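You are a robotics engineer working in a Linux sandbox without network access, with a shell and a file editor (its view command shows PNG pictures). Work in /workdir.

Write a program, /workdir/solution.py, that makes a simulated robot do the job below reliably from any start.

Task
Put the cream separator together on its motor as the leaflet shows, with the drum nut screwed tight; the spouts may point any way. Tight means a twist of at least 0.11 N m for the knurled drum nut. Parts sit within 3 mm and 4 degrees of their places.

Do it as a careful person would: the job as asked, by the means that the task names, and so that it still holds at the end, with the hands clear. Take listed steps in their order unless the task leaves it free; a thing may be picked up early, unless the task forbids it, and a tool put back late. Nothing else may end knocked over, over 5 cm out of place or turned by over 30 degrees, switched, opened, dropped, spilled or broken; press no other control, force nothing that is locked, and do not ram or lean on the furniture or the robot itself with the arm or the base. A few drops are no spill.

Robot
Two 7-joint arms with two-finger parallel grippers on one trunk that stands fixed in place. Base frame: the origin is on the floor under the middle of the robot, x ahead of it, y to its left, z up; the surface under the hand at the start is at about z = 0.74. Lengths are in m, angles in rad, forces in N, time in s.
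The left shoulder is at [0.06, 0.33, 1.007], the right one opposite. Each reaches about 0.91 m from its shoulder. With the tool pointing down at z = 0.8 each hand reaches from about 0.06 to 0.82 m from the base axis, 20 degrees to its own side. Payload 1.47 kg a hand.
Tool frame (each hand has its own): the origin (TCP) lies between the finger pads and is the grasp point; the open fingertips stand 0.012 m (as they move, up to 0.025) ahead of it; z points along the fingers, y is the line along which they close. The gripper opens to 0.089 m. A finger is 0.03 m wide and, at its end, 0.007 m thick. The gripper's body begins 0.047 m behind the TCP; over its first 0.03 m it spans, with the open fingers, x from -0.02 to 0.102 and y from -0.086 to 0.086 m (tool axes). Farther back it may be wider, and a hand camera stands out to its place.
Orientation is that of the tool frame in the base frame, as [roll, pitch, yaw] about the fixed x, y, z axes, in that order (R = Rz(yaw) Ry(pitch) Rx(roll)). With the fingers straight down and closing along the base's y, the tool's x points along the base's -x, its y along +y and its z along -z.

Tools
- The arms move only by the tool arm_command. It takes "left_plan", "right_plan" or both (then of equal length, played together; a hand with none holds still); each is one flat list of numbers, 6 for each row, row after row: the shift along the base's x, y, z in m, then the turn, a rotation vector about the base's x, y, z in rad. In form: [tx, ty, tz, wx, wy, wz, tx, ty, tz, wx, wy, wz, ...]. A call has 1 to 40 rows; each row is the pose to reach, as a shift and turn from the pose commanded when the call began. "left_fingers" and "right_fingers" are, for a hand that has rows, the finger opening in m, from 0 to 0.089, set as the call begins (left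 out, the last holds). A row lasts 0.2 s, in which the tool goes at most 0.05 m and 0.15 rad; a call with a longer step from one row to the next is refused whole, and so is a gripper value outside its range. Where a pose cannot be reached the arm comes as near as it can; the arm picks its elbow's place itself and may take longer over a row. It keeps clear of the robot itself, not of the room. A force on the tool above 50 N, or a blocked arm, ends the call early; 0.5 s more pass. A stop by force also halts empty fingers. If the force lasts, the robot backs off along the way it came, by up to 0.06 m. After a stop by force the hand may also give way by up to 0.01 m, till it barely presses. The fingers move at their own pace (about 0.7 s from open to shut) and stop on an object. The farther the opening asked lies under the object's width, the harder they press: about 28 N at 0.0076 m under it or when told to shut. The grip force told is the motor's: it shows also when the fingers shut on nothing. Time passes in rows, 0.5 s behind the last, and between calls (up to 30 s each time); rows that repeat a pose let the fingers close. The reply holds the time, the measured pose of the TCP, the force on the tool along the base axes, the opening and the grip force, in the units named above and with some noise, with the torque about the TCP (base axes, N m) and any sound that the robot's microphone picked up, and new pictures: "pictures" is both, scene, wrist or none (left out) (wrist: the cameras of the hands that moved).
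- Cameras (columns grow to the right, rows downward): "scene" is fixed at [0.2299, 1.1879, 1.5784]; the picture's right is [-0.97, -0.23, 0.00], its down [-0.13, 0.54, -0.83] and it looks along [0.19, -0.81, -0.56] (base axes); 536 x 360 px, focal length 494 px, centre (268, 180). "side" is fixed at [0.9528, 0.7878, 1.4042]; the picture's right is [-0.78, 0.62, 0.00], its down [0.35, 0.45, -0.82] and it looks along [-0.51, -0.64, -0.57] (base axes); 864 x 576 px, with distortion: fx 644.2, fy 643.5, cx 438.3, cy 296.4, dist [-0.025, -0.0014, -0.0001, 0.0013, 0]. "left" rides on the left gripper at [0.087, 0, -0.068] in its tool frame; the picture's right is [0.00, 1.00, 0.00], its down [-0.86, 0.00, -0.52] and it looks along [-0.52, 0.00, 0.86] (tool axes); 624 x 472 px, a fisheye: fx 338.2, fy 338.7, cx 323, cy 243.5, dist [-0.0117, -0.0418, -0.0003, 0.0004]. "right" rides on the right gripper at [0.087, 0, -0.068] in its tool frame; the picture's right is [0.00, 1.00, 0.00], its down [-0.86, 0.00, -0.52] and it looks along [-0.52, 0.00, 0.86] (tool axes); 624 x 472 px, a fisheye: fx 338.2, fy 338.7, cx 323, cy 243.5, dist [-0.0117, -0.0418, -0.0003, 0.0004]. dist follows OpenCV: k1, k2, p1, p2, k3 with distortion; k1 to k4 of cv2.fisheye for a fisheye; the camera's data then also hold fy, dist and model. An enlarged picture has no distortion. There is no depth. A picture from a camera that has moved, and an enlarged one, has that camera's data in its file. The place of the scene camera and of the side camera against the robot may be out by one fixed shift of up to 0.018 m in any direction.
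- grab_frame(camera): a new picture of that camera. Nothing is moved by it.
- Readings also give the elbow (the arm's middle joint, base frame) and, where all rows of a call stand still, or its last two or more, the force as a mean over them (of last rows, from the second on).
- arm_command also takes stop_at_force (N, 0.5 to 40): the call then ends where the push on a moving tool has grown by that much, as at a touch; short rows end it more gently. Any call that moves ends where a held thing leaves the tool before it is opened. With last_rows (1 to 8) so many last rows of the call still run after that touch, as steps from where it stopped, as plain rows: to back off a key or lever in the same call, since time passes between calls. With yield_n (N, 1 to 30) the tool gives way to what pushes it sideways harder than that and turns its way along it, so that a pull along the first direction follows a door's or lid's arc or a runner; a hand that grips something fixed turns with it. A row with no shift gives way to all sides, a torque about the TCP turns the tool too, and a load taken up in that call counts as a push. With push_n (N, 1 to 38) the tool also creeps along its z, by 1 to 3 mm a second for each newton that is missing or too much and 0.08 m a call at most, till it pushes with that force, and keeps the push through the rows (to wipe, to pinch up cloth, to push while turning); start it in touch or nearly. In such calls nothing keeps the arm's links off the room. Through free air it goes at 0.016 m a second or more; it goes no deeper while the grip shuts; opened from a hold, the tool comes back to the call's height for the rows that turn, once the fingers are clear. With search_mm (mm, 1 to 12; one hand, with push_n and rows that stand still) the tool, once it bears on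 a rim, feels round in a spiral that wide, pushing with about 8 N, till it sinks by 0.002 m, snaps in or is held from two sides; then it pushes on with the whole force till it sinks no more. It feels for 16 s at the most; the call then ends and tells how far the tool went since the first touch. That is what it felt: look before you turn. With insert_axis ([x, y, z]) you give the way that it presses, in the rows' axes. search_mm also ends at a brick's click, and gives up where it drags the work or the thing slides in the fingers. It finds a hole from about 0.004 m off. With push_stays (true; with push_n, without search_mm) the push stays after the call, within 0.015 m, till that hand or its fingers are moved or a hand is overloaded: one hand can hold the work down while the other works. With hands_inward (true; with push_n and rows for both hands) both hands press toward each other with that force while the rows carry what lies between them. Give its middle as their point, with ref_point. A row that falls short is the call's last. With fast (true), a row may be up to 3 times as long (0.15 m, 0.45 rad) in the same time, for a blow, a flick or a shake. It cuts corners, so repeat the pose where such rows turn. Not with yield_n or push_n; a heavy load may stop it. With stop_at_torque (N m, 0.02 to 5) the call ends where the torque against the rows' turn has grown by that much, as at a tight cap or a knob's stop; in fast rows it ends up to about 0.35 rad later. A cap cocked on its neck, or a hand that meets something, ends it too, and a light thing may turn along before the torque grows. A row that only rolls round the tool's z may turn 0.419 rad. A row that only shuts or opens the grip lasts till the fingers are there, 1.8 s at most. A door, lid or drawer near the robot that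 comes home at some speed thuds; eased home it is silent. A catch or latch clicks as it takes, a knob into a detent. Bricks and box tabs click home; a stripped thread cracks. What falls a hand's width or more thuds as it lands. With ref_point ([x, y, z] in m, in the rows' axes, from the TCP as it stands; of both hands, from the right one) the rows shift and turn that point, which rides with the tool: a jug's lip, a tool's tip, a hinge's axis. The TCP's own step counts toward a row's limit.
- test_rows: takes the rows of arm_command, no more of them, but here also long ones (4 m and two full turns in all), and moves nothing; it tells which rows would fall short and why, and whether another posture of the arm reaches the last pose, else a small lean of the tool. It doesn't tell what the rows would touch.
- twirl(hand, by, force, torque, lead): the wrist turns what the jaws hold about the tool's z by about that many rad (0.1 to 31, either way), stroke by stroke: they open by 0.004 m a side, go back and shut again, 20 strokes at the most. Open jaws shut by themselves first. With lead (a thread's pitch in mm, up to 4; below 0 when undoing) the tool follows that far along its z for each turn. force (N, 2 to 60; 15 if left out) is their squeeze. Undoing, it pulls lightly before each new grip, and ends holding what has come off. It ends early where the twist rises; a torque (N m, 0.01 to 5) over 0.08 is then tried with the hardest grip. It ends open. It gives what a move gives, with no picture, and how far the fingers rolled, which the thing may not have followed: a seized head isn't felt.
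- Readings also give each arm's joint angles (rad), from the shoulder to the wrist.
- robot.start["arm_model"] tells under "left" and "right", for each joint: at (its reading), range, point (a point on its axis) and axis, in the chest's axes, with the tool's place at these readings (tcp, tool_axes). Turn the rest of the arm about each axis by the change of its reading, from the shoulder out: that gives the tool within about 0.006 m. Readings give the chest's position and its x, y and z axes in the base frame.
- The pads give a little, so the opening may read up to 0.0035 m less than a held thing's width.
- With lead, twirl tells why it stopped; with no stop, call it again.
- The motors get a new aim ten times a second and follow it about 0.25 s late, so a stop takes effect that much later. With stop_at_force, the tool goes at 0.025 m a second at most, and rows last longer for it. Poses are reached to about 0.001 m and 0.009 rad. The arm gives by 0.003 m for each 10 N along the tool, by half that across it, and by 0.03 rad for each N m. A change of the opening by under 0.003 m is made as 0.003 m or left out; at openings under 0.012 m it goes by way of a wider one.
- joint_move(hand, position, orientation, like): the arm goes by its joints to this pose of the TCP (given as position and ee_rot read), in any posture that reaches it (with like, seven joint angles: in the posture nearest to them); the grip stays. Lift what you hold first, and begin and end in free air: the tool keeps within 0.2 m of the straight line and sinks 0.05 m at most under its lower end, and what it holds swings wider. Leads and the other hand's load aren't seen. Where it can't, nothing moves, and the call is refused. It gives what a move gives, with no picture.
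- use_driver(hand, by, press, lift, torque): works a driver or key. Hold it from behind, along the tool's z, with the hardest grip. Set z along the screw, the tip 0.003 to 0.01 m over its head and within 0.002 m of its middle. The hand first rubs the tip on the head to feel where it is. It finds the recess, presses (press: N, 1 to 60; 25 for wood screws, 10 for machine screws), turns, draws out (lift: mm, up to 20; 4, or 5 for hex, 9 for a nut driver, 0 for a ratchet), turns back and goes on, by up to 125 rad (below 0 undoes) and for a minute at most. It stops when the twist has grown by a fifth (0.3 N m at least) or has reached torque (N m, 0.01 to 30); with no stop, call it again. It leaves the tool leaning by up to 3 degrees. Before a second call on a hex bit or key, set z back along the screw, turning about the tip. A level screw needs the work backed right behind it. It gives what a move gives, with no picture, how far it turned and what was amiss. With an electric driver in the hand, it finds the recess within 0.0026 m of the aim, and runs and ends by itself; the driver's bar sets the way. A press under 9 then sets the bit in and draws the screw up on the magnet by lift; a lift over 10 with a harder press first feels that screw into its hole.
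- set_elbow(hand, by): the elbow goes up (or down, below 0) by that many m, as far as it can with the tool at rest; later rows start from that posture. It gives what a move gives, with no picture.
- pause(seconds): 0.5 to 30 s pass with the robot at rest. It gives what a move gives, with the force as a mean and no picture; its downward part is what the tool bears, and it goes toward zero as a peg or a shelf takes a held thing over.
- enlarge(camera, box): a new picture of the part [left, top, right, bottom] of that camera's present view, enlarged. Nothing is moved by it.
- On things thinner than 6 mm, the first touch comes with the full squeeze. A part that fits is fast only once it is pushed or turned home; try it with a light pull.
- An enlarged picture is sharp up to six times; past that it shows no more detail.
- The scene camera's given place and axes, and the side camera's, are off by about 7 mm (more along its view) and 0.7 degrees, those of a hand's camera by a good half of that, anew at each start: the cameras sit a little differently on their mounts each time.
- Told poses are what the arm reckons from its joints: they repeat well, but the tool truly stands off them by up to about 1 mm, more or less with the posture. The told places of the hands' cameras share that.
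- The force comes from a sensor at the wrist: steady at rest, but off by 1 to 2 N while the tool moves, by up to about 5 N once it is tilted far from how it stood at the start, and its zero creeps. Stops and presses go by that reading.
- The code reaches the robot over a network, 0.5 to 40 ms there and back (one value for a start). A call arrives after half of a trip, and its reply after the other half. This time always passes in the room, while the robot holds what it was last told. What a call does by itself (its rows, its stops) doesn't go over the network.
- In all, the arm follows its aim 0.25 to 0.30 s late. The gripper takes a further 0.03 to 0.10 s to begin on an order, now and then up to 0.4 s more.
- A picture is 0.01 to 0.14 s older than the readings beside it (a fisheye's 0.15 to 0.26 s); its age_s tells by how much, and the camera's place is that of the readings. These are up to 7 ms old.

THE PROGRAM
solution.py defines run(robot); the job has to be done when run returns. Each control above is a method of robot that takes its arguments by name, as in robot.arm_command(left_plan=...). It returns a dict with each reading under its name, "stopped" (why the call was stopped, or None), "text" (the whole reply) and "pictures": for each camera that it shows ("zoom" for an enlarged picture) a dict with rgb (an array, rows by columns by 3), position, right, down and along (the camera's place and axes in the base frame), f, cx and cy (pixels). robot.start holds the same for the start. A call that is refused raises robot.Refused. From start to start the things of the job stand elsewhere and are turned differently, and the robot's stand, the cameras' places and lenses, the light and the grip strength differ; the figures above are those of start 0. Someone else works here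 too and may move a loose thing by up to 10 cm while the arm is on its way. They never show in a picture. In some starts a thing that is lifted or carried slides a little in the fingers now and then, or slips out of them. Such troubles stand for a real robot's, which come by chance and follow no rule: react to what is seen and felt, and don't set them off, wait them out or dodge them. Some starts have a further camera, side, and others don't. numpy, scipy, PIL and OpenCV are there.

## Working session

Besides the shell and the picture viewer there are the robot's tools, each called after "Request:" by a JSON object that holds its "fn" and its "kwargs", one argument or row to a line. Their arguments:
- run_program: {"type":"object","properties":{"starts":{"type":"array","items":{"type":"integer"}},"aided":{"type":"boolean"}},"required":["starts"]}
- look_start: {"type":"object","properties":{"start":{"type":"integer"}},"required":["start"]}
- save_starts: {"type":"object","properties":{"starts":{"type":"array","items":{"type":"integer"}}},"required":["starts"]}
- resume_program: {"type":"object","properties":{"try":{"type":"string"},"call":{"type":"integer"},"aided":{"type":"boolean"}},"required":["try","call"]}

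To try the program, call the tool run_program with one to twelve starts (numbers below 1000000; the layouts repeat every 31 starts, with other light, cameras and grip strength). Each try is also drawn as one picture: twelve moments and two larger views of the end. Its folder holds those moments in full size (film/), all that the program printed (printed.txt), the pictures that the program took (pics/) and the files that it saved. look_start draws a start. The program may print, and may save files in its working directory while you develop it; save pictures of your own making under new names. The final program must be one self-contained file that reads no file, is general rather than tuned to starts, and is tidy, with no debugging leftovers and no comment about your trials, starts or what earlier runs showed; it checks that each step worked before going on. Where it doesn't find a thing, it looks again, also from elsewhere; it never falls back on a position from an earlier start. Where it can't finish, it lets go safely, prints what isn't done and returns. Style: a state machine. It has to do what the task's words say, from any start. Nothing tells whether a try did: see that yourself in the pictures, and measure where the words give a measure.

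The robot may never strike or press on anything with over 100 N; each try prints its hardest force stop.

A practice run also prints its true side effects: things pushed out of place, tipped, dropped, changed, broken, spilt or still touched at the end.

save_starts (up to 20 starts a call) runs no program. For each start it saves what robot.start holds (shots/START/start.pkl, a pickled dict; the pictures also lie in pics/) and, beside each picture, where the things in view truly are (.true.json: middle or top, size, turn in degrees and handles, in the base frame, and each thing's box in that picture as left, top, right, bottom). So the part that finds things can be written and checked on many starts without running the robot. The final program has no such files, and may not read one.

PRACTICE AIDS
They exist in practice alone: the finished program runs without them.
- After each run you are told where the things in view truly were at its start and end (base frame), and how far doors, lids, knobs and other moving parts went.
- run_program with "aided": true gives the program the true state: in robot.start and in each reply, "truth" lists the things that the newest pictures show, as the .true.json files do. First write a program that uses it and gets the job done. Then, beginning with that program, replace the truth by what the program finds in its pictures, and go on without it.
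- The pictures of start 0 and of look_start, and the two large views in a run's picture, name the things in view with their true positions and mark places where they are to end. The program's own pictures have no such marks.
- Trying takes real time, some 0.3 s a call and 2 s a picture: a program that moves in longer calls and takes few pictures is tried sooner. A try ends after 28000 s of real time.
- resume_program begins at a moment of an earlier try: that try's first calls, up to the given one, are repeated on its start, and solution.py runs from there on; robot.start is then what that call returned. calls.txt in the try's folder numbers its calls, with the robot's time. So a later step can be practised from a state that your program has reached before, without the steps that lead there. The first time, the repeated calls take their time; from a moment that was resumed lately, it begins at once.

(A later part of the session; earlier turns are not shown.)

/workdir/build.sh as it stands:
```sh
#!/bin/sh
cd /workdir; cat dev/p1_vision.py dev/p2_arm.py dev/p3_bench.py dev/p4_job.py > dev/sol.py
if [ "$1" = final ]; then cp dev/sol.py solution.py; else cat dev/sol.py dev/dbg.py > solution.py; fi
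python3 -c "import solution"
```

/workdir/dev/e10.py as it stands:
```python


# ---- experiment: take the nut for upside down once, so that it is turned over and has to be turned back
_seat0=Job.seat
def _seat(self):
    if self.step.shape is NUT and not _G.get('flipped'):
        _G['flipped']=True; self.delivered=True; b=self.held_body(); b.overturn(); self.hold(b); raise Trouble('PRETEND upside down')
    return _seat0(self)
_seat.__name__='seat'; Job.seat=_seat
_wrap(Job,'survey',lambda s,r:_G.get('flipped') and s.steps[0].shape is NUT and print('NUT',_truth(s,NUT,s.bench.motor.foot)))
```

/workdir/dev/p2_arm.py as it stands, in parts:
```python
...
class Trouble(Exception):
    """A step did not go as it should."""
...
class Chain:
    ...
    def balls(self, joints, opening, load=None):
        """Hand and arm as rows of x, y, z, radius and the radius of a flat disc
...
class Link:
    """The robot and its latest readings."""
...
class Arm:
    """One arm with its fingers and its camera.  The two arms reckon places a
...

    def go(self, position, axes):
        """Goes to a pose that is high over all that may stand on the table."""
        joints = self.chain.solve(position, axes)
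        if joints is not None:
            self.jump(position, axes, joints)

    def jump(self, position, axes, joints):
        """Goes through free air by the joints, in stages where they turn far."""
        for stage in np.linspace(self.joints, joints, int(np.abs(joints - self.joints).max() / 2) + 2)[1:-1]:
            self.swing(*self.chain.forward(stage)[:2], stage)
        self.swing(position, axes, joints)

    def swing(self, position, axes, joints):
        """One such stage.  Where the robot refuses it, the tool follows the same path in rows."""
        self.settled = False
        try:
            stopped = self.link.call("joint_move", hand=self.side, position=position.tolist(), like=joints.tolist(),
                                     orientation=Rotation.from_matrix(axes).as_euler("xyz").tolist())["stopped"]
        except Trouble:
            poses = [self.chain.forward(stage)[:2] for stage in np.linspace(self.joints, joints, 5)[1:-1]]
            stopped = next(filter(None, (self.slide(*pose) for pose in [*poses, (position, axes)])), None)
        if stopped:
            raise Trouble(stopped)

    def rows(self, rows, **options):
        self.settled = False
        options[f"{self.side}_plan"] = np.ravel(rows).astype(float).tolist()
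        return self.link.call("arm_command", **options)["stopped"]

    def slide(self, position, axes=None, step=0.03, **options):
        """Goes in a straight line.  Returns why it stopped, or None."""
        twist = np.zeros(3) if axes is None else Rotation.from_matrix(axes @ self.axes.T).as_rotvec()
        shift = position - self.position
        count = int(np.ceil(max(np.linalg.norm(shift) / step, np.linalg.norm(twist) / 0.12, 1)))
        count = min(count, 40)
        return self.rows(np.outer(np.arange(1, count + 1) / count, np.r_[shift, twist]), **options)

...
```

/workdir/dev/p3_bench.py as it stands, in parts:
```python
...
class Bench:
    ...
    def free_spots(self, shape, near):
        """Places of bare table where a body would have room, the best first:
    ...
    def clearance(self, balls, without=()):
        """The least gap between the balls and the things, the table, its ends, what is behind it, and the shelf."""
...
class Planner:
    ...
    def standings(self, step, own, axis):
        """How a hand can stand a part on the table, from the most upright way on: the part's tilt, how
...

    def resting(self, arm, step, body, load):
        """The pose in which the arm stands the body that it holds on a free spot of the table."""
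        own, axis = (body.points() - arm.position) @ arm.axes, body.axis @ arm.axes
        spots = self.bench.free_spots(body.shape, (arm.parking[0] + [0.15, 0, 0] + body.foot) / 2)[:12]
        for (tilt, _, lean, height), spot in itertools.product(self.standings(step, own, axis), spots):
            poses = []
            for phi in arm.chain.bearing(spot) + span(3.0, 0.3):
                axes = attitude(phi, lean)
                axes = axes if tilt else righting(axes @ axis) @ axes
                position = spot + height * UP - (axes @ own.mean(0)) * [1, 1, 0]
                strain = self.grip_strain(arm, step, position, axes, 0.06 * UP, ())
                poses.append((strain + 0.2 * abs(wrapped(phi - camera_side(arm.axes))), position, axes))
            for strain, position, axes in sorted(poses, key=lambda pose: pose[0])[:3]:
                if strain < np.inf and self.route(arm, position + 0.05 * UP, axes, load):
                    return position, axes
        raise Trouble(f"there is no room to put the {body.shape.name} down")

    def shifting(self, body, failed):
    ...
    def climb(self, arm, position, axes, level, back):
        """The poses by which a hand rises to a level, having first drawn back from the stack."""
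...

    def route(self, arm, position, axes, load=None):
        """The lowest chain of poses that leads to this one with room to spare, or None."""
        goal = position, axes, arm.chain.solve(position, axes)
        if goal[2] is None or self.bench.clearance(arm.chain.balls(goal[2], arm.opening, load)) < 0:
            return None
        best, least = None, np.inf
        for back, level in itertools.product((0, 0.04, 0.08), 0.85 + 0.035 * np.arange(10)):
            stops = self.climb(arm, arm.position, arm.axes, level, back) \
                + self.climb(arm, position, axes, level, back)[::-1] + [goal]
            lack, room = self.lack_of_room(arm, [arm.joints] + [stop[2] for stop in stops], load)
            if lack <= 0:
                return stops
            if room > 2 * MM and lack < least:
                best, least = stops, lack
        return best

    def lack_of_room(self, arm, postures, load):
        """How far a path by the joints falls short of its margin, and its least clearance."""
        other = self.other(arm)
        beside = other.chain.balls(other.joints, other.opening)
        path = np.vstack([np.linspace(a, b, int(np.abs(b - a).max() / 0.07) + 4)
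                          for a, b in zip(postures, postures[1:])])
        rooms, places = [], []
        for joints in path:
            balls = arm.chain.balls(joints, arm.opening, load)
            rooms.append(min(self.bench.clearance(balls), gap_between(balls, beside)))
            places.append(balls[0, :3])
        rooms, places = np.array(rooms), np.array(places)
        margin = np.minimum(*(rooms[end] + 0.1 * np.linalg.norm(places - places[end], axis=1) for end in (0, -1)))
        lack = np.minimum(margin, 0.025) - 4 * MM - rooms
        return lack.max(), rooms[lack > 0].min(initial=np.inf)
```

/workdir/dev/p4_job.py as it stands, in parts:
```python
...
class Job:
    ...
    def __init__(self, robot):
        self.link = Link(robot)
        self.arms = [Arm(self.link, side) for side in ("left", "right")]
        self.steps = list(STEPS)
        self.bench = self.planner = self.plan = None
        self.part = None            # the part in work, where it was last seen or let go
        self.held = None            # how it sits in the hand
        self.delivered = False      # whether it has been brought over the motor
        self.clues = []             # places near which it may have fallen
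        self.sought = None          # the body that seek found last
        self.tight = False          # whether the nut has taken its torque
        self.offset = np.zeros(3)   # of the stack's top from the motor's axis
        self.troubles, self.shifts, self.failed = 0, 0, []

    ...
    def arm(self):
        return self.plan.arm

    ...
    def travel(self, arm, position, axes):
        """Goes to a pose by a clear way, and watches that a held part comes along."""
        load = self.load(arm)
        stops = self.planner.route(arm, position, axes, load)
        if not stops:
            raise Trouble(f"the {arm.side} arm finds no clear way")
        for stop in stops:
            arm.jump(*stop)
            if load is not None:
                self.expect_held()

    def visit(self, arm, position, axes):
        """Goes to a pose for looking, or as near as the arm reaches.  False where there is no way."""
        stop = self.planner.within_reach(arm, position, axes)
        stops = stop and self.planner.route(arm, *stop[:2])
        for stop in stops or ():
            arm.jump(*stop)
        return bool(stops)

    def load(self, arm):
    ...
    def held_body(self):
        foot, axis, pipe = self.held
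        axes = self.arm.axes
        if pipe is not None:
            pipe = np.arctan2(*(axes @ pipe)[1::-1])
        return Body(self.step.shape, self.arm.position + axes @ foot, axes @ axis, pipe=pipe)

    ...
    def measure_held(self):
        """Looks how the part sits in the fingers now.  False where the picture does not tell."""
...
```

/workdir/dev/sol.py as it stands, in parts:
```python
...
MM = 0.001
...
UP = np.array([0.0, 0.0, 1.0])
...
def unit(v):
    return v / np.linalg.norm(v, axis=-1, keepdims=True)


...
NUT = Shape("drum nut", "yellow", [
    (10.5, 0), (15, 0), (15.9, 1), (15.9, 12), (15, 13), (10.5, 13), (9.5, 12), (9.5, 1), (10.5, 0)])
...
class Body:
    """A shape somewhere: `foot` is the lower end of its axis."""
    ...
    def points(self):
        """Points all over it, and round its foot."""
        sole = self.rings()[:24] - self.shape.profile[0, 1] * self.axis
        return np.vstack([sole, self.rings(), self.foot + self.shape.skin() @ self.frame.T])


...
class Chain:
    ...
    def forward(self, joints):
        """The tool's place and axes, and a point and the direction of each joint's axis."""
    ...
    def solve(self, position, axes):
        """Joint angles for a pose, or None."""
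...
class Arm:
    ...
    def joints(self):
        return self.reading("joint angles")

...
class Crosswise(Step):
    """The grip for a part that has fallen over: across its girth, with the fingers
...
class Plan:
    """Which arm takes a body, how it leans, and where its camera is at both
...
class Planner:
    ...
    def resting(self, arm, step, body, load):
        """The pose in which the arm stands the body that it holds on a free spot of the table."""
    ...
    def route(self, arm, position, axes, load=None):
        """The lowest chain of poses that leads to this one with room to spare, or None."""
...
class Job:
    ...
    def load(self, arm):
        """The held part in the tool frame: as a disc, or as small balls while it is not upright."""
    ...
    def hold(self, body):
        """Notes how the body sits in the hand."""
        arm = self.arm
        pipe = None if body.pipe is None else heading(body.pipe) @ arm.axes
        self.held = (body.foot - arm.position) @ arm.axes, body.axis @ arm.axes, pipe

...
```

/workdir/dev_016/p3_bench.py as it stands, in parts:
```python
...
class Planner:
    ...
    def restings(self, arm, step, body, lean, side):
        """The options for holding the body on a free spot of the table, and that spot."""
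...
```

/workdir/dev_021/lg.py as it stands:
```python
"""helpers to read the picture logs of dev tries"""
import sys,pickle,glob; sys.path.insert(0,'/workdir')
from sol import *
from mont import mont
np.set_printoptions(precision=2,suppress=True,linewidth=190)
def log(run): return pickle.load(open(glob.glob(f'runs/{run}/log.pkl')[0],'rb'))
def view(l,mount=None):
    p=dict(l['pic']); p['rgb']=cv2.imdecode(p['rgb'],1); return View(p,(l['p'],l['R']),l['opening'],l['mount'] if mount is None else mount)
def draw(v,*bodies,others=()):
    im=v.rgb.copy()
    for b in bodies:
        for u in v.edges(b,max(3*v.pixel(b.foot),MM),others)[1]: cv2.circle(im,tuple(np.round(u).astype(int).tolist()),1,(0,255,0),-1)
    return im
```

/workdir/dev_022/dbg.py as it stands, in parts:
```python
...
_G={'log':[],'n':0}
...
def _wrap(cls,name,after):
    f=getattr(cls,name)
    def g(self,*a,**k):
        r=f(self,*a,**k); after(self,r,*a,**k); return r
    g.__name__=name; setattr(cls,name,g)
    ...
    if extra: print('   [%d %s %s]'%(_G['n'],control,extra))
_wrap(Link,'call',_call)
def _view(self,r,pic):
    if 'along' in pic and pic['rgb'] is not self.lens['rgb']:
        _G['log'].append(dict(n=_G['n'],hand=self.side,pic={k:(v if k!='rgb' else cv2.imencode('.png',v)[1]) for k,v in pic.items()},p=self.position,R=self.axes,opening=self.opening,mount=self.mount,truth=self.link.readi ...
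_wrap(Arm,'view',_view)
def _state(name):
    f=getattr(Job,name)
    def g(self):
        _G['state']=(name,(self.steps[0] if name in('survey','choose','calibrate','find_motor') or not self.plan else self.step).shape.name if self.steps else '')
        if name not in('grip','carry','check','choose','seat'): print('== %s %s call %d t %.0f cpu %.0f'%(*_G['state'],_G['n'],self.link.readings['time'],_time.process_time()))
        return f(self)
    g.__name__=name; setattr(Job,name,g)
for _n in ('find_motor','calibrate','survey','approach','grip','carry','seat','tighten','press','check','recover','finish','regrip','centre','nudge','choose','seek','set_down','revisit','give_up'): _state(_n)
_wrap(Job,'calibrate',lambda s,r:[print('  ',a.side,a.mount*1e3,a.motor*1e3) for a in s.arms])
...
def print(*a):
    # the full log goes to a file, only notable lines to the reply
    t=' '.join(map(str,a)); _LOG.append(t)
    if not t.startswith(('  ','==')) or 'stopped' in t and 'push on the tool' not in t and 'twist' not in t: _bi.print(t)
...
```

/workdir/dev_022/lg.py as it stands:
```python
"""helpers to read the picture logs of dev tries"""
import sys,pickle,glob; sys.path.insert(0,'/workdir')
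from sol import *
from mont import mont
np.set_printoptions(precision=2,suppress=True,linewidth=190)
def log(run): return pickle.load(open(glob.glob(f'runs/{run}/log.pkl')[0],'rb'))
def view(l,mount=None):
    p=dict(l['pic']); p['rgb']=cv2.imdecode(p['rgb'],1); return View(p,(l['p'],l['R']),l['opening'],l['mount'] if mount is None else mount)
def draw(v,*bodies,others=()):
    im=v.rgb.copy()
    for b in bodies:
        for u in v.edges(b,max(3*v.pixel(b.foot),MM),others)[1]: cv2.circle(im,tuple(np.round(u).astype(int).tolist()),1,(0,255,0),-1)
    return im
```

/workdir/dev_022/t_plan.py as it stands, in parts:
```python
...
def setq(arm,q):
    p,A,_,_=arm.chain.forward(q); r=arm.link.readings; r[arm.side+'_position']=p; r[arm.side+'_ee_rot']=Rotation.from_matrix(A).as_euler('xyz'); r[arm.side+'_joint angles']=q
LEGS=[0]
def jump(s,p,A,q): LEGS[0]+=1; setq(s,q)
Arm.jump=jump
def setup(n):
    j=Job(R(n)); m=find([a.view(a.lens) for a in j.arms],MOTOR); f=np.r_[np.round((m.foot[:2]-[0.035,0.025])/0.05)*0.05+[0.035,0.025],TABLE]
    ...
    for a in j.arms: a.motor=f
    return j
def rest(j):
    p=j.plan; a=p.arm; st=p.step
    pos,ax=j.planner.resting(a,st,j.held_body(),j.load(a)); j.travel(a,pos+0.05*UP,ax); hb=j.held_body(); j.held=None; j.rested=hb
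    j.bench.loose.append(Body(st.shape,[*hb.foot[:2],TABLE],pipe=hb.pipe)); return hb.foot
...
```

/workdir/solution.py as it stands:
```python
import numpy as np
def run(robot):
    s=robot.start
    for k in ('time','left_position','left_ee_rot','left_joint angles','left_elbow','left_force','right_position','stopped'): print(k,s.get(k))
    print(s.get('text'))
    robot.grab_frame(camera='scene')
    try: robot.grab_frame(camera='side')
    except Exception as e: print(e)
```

Request:
{"fn": "resume_program", "kwargs": {
  "try": "029_start131",
  "call": 302
}}

```text
start 131: the program ran to its end; ended at 504 s after 2 calls; force stops 1, the hardest at 68 N; side effects: separator nut is still touched; picture: runs/030_start131/film.png
truly, at the start (base frame, m): drum base middle [0.421, 0.098, 0.778], turned -73.0 degrees; drum cone middle [0.525, 0.449, 0.752], turned 108.0 degrees; drum cone middle [0.513, 0.622, 0.752], turned 118.0 degrees; drum cone middle [0.602, 0.285, 0.752], turned 153.0 degrees; drum hood middle [0.764, 0.215, 0.768], turned 87.0 degrees; skim milk spout middle [0.702, 0.499, 0.756], turned 51.0 degrees; cream spout middle [0.452, -0.105, 0.756], turned -106.0 degrees; float chamber middle [0.54, -0.318, 0.757], turned 148.0 degrees; float middle [0.61, -0.032, 0.746], turned -101.0 degrees; milk hopper middle [0.724, -0.176, 0.769], turned -4.0 degrees; hopper plug middle [0.48, 0.19, 0.772], turned -16.0 degrees; knurled drum nut middle [0.414, 0.197, 0.746], turned 142.0 degrees; round block middle [0.685, -0.03, 0.75], turned -90.0 degrees
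truly, at the end (base frame, m): drum base middle [0.585, 0.125, 0.842], turned -62.0 degrees; drum cone middle [0.585, 0.125, 0.836], turned 106.0 degrees; drum cone middle [0.585, 0.125, 0.846], turned 102.0 degrees; drum cone middle [0.585, 0.125, 0.826], turned 153.0 degrees; drum hood middle [0.585, 0.125, 0.84], turned 75.0 degrees; skim milk spout middle [0.702, 0.499, 0.756], turned 51.0 degrees; cream spout middle [0.452, -0.105, 0.756], turned -106.0 degrees; float chamber middle [0.54, -0.318, 0.757], turned 148.0 degrees; float middle [0.61, -0.032, 0.746], turned -101.0 degrees; milk hopper middle [0.724, -0.176, 0.769], turned -4.0 degrees; hopper plug middle [0.48, 0.19, 0.772], turned -16.0 degrees; knurled drum nut middle [0.481, 0.34, 0.749], turned -174.0 degrees; round block middle [0.685, -0.03, 0.75], turned -90.0 degrees
time 503.8
left_position [0.4751, 0.3295, 0.7675]
left_ee_rot [-3.128, -0.874, 1.04]
left_joint angles [1.749, 1.141, -1.126, 2.573, 0.62, 0.255, 1.246]
left_elbow [0.0581, 0.0501, 1.1079]
left_force [0.8, -1.3, 1.5]
right_position [0.3603, -0.3297, 0.9567]
stopped stopped in row 5 (left hand): the force on the tool passed its limit at 68 N (the readings are from after the stop); the commanded pose is now the measured one
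time: 503.8
left_position: [0.4751, 0.3295, 0.7675]
left_ee_rot: [-3.128, -0.874, 1.04]
left_force: [0.8, -1.3, 1.5]
left_moment: [0.11, 0.02, 0.13]
left_opening: 0.0318
left_grip_force: 23.7
left_joint angles: [1.749, 1.141, -1.126, 2.573, 0.62, 0.255, 1.246]
left_elbow: [0.0581, 0.0501, 1.1079]
right_position: [0.3603, -0.3297, 0.9567]
right_ee_rot: [3.14, 0.002, 0.0]
right_force: [-0.1, 0.0, -0.4]
right_moment: [0.01, -0.03, 0.01]
right_opening: 0.0889
right_grip_force: 0.1
right_joint angles: [0.0, -0.585, 0.002, 2.599, -0.002, 1.131, 0.003]
right_elbow: [-0.0581, -0.3299, 1.28]
left joints allow a turn about the tool's z of: [5.585, -2.269]
chest position: [0.0003, -0.0002, 1.0071]
chest axes: [[1.0, -0.0002, -0.0001], [0.0002, 1.0, 0.0002], [0.0001, -0.0002, 1.0]]
stops so far: 1, the hardest at 68 N
stopped in row 5 (left hand): the force on the tool passed its limit at 68 N (the readings are from after the stop); the commanded pose is now the measured one
```

```bash
cd /workdir && export OMP_NUM_THREADS=1 && ./build.sh && cat > dev/t_swing.py <<'E'
import sys; sys.path.insert(0,'/workdir/dev')
from t_plan import *
from lg import log
import sol
def case(run,n,call,foot):
    j=setup(n); B=j.bench; f=B.motor.foot
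    while j.steps[0].shape is not NUT:
        st=j.steps.pop(0); B.loose.remove(next(b for b in B.loose if b.shape is st.shape)); B.stack.append(Body(st.shape,f+st.home*UP))
    B.loose=[b for b in B.loose if b.shape is not NUT]
    for a in j.arms: setq(a,a.chain.solve(*a.parking))
    l=[l for l in log(run) if l['n']==call and 'p' in l][0]; a=j.arms[0]; setq(a,a.chain.solve(l['p'],l['R'])); a.link.readings['left_opening']=0.0318
    x=unit(l['R'][:,0]*[1,1,0])
    return j,a,x
if __name__=='__main__':
  for run,n,call,foot,sg in (('029_start131',7,297,[437.2,365.6,834.7],-1),('029_start169',14,408,[521.8,310.5,835.3],-1),('029_start136',12,249,[424.8,303.2,841.7],0)):
    j,a,x=case(run,n,call,foot); b=Body(NUT,np.array(foot)*MM,sg*x if sg else -UP); j.plan=Plan(Crosswise(NUT),b,a,0,1,0,0,0,True); j.hold(b)
    pos,ax=j.planner.resting(a,j.step,b,j.load(a)); stops=j.planner.route(a,pos+0.05*UP,ax,j.load(a))
    print(run,'start',a.position,a.joints.round(2)); q=a.joints
    for s in stops:
        P=np.array([a.chain.forward(k)[0] for k in np.linspace(q,s[2],21)]); d=unit(P[-1]-P[0]); off=np.linalg.norm((P-P[0])-np.outer((P-P[0])@d,d),axis=1)
        print('   stop',s[0].round(3),s[2].round(2),'stray %.3f sink %.3f'%(off.max(),min(P[0,2],P[-1,2])-P[:,2].min())); q=s[2]
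E
python3 dev/t_swing.py
```

```text
029_start131 start [0.42 0.38 0.85] [-0.3  -0.24  0.    2.73  0.87  0.59  1.3 ]
   stop [0.42 0.39 0.85] [-0.53 -0.13  0.    2.67  1.1   0.89  0.8 ] stray 0.006 sink 0.004
   stop [0.42 0.39 0.82] [-0.52 -0.03  0.    2.67  1.18  0.85  0.7 ] stray 0.000 sink 0.000
029_start169 start [0.5  0.32 0.85] [-0.02 -0.04  0.    2.57  0.98  0.37  1.58]
   stop [0.49 0.33 0.85] [-0.04 -0.07  0.    2.62  1.87  0.36  0.87] stray 0.001 sink 0.000
   stop [0.49 0.33 0.82] [-0.05  0.02  0.    2.6   2.01  0.4   0.7 ] stray 0.000 sink 0.000
029_start136 start [0.42 0.31 0.86] [-0.71  0.55  0.    2.46 -1.83 -1.13  0.15]
   stop [0.42 0.31 0.92] [-0.7   0.34  0.    2.46 -1.9  -1.19  0.37] stray 0.002 sink 0.000
   stop [0.44 0.29 0.92] [ 0.37  0.24  0.    1.94 -0.39  1.61 -0.48] stray 0.229 sink 0.077
   stop [0.44 0.29 0.82] [ 0.35  0.4   0.    2.02 -0.41  1.38 -0.4 ] stray 0.003 sink 0.000
```

```bash
cd /workdir && export OMP_NUM_THREADS=1 && sed -i "s/834.7\],-1)/834.7],1)/; s/835.3\],-1)/835.3],1)/" dev/t_swing.py && python3 dev/t_swing.py | head -12; sed -n 283,303p runs/029_start131/calls.txt | tr '\n' ';'; echo; sed -n 394,416p runs/029_start169/calls.txt | tr '\n' ';'; echo; cat dev/t_moves.py
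```

```text
029_start131 start [0.42 0.38 0.85] [-0.3  -0.24  0.    2.73  0.87  0.59  1.3 ]
   stop [0.43 0.35 0.85] [ 0.61  0.65  0.    2.18  2.04 -1.19 -0.31] stray 0.109 sink 0.022
   stop [0.43 0.35 0.82] [ 0.62  0.75  0.    2.16  2.02 -1.16 -0.24] stray 0.000 sink 0.000
029_start169 start [0.5  0.32 0.85] [-0.02 -0.04  0.    2.57  0.98  0.37  1.58]
   stop [0.52 0.3  0.85] [ 0.64  0.64  0.    2.21  1.67 -1.08 -0.33] stray 0.058 sink 0.021
   stop [0.52 0.3  0.82] [ 0.65  0.73  0.    2.2   1.63 -1.07 -0.24] stray 0.000 sink 0.000
029_start136 start [0.42 0.31 0.86] [-0.71  0.55  0.    2.46 -1.83 -1.13  0.15]
   stop [0.42 0.31 0.92] [-0.7   0.34  0.    2.46 -1.9  -1.19  0.37] stray 0.002 sink 0.000
   stop [0.44 0.29 0.92] [ 0.37  0.24  0.    1.94 -0.39  1.61 -0.48] stray 0.229 sink 0.077
   stop [0.44 0.29 0.82] [ 0.35  0.4   0.    2.02 -0.41  1.38 -0.4 ] stray 0.003 sink 0.000
283 461.3 s grab_frame;284 479.1 s arm_command;285 481.7 s joint_move;286 484.2 s joint_move;287 485.2 s pause;288 485.2 s grab_frame;289 485.4 s enlarge;290 486.4 s arm_command;291 489.6 s arm_command;292 490.6 s pause;293 490.6 s enlarge;294 491.8 s arm_command;295 493.2 s arm_command;296 494.2 s pause;297 494.2 s enlarge;298 496.4 s arm_command;299 497.8 s arm_command;300 499.6 s arm_command;301 501.5 s arm_command;302 503.2 s arm_command;303 504.5 s arm_command;
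394 646.6 s grab_frame;395 667.1 s arm_command;396 669.9 s joint_move;397 672.6 s joint_move;398 673.6 s pause;399 673.6 s grab_frame;400 673.8 s enlarge;401 674.9 s arm_command;402 678.1 s arm_command;403 679.1 s pause;404 679.1 s enlarge;405 680.5 s arm_command;406 681.9 s arm_command;407 682.9 s pause;408 682.9 s enlarge;409 685.3 s arm_command;410 686.9 s arm_command;411 688.4 s arm_command;412 690.2 s arm_command;413 691.7 s arm_command;414 692.6 s arm_command;415 694.1 s arm_command;416 695.2 s pause;
"""true movements of things other than the part in work, between pictures"""
import sys,pickle,glob,numpy as np
N={'knurled drum nut':'drum nut'}
for run in sorted(sum((glob.glob(f'runs/{r}*') for r in sys.argv[1:]),[])):
    try: L=pickle.load(open(run+'/log.pkl','rb'))
    except Exception: continue
    last={}; out=[]
    for l in L:
        for t in l.get('truth') or []:
            nm=N.get(t['name'],t['name']); c=np.array(t['centre'])
            if nm=='drum cone':
                ks=[k for k in last if k.startswith(nm)]; near=[k for k in ks if np.linalg.norm(last[k][0]-c)<0.008]
                key=min(near,key=lambda k:np.linalg.norm(last[k][0]-c)) if near else nm+str(len(ks))
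            else: key=nm
            if key in last:
                c0,y0,n0,s0=last[key]; d=np.linalg.norm(c-c0)*1e3; dy=abs((t['yaw']-y0+180)%360-180)
                if (d>1.9 or dy>4) and nm not in(l['state'][1],s0[1]) and not(nm.startswith('drum') and d<1.9 and c[2]>0.8):
                    out.append('   %s moved %.1f mm %.0f deg z%.0f between %d %s and %d %s'%(nm,d,dy,c[2]*1e3,n0,s0,l['n'],l['state']))
            last[key]=c,t['yaw'],l['n'],l['state']
    print(run); print('\n'.join(out))
```

```bash
cd /workdir && export OMP_NUM_THREADS=1 && cp -r dev dev_029 && python3 - <<'E'
def sub(p,old,new):
    s=open(p).read(); assert s.count(old)==1,(p,old,s.count(old)); open(p,'w').write(s.replace(old,new))
p='dev/p2_arm.py'
s=open(p).read()
a=s.index('    def go(self, position, axes):'); b=s.index('    def rows(self, rows')
new='''    def go(self, position, axes):
        """Goes to a pose that is high over all that may stand on the table."""
        joints = self.chain.solve(position, axes)
        if joints is not None:
            self.jump(self.joints, position, axes, joints)

    def jump(self, start, position, axes, joints):
        """Goes through free air along the path by the joints from `start`, in stages where they turn far."""
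        stages = np.linspace(start, joints, int(np.abs(joints - start).max() / 2) + 2)
        poses = [self.chain.forward(stage)[:2] for stage in stages[1:-1]] + [(position, axes)]
        for before, after, pose in zip(stages, stages[1:], poses):
            if np.abs(self.joints - before).max() > 0.3 or not self.swing(*pose, after):
                for stage in np.linspace(before, after, 5)[1:-1]:
                    self.trace(*self.chain.forward(stage)[:2])
                self.trace(*pose)

    def swing(self, position, axes, joints):
        """Goes to a pose by the joints.  False where the robot refuses that."""
        self.settled = False
        try:
            stopped = self.link.call("joint_move", hand=self.side, position=position.tolist(), like=joints.tolist(),
                                     orientation=Rotation.from_matrix(axes).as_euler("xyz").tolist())["stopped"]
        except Trouble:
            return False
        if stopped:
            raise Trouble(stopped)
        return True

    def trace(self, position, axes):
        """Takes the tool through a pose of such a path in rows, whatever the arm's posture."""
        stopped = self.slide(position, axes)
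        if stopped or np.linalg.norm(self.position - position) > 0.01:
            raise Trouble(stopped or f"the {self.side} arm falls short of its path")

'''
open(p,'w').write(s[:a]+new+s[b:])
p='dev/p3_bench.py'
s=open(p).read()
a=s.index('    def route(self, arm'); b=s.index('    def lack_of_room')
new='''    def route(self, arm, position, axes, load=None):
        """The lowest chain of legs that leads to this pose with room to spare, or None.  A leg is the posture
        at its start, and the pose and posture at its end.  An arm that has strayed from its usual posture, and
        finds no way back into it, is given the way that its tool would take from the usual one."""
        goal = position, axes, arm.chain.solve(position, axes)
        if goal[2] is None or self.bench.clearance(arm.chain.balls(goal[2], arm.opening, load)) < 0:
            return None
        legs, usual = self.legs(arm, arm.joints, goal, load), arm.chain.solve(arm.position, arm.axes)
        if legs is None and usual is not None and np.abs(usual - arm.joints).max() > 0.3:
            return self.legs(arm, usual, goal, load)
        return legs

    def legs(self, arm, start, goal, load):
        best, least = None, np.inf
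        for back, level in itertools.product((0, 0.04, 0.08), 0.85 + 0.035 * np.arange(10)):
            stops = self.climb(arm, arm.position, arm.axes, level, back) \\
                + self.climb(arm, *goal[:2], level, back)[::-1] + [goal]
            postures = [start] + [stop[2] for stop in stops]
            lack, room = self.lack_of_room(arm, postures, load)
            if lack <= 0 or room > 2 * MM and lack < least:
                best, least = [(posture, *stop) for posture, stop in zip(postures, stops)], lack
            if lack <= 0:
                break
        return best

'''
open(p,'w').write(s[:a]+new+s[b:])
sub(p,'''    def resting(self, arm, step, body, load):
        """The pose in which the arm stands the body that it holds on a free spot of the table."""
        own, axis = (body.points() - arm.position) @ arm.axes, body.axis @ arm.axes
        spots = self.bench.free_spots(body.shape, (arm.parking[0] + [0.15, 0, 0] + body.foot) / 2)[:12]
        for (tilt, _, lean, height), spot in itertools.product(self.standings(step, own, axis), spots):
''','''    def restings(self, arm, step, body, near):
        """The poses in which the arm may stand the body that it holds on a free spot of the table, the best first."""
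        own, axis = (body.points() - arm.position) @ arm.axes, body.axis @ arm.axes
        spots = self.bench.free_spots(body.shape, near)[:12]
        for (tilt, _, lean, height), spot in itertools.product(self.standings(step, own, axis), spots):
''')
sub(p,'''            for strain, position, axes in sorted(poses, key=lambda pose: pose[0])[:3]:
                if strain < np.inf and self.route(arm, position + 0.05 * UP, axes, load):
                    return position, axes
        raise Trouble(f"there is no room to put the {body.shape.name} down")
''','''            yield from (pose[1:] for pose in sorted(poses, key=lambda pose: pose[0])[:3] if pose[0] < np.inf)

    def resting(self, arm, step, body, near, load):
        """The best of those poses to which there is a way."""
        for position, axes in itertools.islice(self.restings(arm, step, body, near), 40):
            if self.route(arm, position + 0.05 * UP, axes, load):
                return position, axes
        raise Trouble(f"there is no room to put the {body.shape.name} down")
''')
p='dev/p4_job.py'
sub(p,'''        stops = self.planner.route(arm, position, axes, load)
        if not stops:
            raise Trouble(f"the {arm.side} arm finds no clear way")
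        for stop in stops:
            arm.jump(*stop)
''','''        legs = self.planner.route(arm, position, axes, load)
        if not legs:
            raise Trouble(f"the {arm.side} arm finds no clear way")
        for leg in legs:
            arm.jump(*leg)
''')
sub(p,'''        stops = stop and self.planner.route(arm, *stop[:2])
        for stop in stops or ():
            arm.jump(*stop)
        return bool(stops)
''','''        legs = stop and self.planner.route(arm, *stop[:2])
        for leg in legs or ():
            arm.jump(*leg)
        return bool(legs)
''')
sub(p,'''        self.delivered = False
        for _ in range(2):
            self.measure_held()
            position, axes = self.planner.resting(arm, step, self.held_body(), self.load(arm))
''','''        self.delivered = False
        near = (arm.parking[0] + [0.15, 0, 0] + arm.position) / 2
        for _ in range(2):
            self.measure_held()
            position, axes = self.planner.resting(arm, step, self.held_body(), near, self.load(arm))
''')
sub('dev/t_plan.py','def jump(s,p,A,q)','def jump(s,q0,p,A,q)')
sub('dev/t_plan.py','j.planner.resting(a,st,j.held_body(),j.load(a))','j.planner.resting(a,st,j.held_body(),(a.parking[0]+[0.15,0,0]+a.position)/2,j.load(a))')
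sub('dev/dbg.py',"_wrap(Link,'call',_call)\n","""_wrap(Link,'call',_call)
_lc0=Link.call
def _lc(self,control,**k):
    try: return _lc0(self,control,**k)
    except Trouble as e:
        print('REFUSED [%d] %s'%(_G['n'],str(e)[:260])); print('   from',self.readings.get(k.get('hand','left')+'_joint angles'),self.readings.get(k.get('hand','left')+'_position'),'to',np.array(k.get('like',[])),np.array(k.get('position',[]))); raise
Link.call=_lc
_tr0=Arm.trace
def _tr(self,p,A):
    try: _tr0(self,p,A)
    finally: print('   trace',self.side,_G['n'],(p*1e3).round(),'off',((self.position-p)*1e3).round(1),'%.3f'%np.linalg.norm(Rotation.from_matrix(A@self.axes.T).as_rotvec()),self.joints)
Arm.trace=_tr
""")
E
./build.sh && python3 dev/t_tilt2.py | grep -E '^[0-9]' && python3 dev/t_plan.py 0 7 12
```

```text
0 ['carry left lean 0.0', 'down tilt 180', 'shift right lean 1.1 -> tilt 74', 'shift left lean 1.0 -> tilt 0'] 6.1 s
3 ['carry left lean 0.0', 'down tilt 180', 'shift left lean 1.1 -> tilt 74', 'shift left lean 1.0 -> tilt 0'] 6.9 s
11 ['carry left lean 0.0', 'down tilt 180', 'shift left lean 1.1 -> tilt 74', 'shift left lean 1.0 -> tilt 0'] 6.5 s
18 ['carry left lean 0.3', 'down tilt 180', 'shift left lean 1.1 -> tilt 74', 'shift left lean 1.0 -> tilt 0'] 7.0 s
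24 ['carry left lean 0.0', 'down tilt 180', 'shift left lean 1.1 -> tilt 74', 'shift left lean 1.0 -> tilt 0'] 6.6 s
0 [0.585 0.025] base:r0.3/1.3 cone:l0/0.3 cone:l0/0.2 cone:l0/0.2 hood:l0/0.3 nut:l0/0.3 Ul B22 spou:l0/0.3 spou:r0/0.2 cham:r0/0.2 floa:r0.3/1.3 hopp:r0/0.3 plug:r0.15/0.7 Ul 4s
7 [0.585 0.125] base:l0/0.2 cone:l0/0.3 cone:l0/0.3 cone:l0/0.3 hood:l0.15/0.8 nut:l0/0.2 Ul B20 spou:l0/0.3 spou:r0/0.3 cham:r0.15/0.7 floa:l0/0.7 hopp:r0.15/1.0 plug:l-0.42/3.0(18) Ul 7s
12 [0.535 0.025] base:l0/0.2 cone:l0/0.3 cone:l0/0.2 cone:l0/0.3 hood:r0/0.3 nut:l0/0.2 Ul B24 spou:l0/0.4 spou:r0/0.4 cham:r0/0.2 floa:l0/0.4 hopp:r0/0.3 plug:l-0.15/0.8 Ul 3s
```

```bash
cd /workdir && ./build.sh && cat dev/e10.py >> solution.py && python3 -c "import solution"
```

```text
(no output)
```

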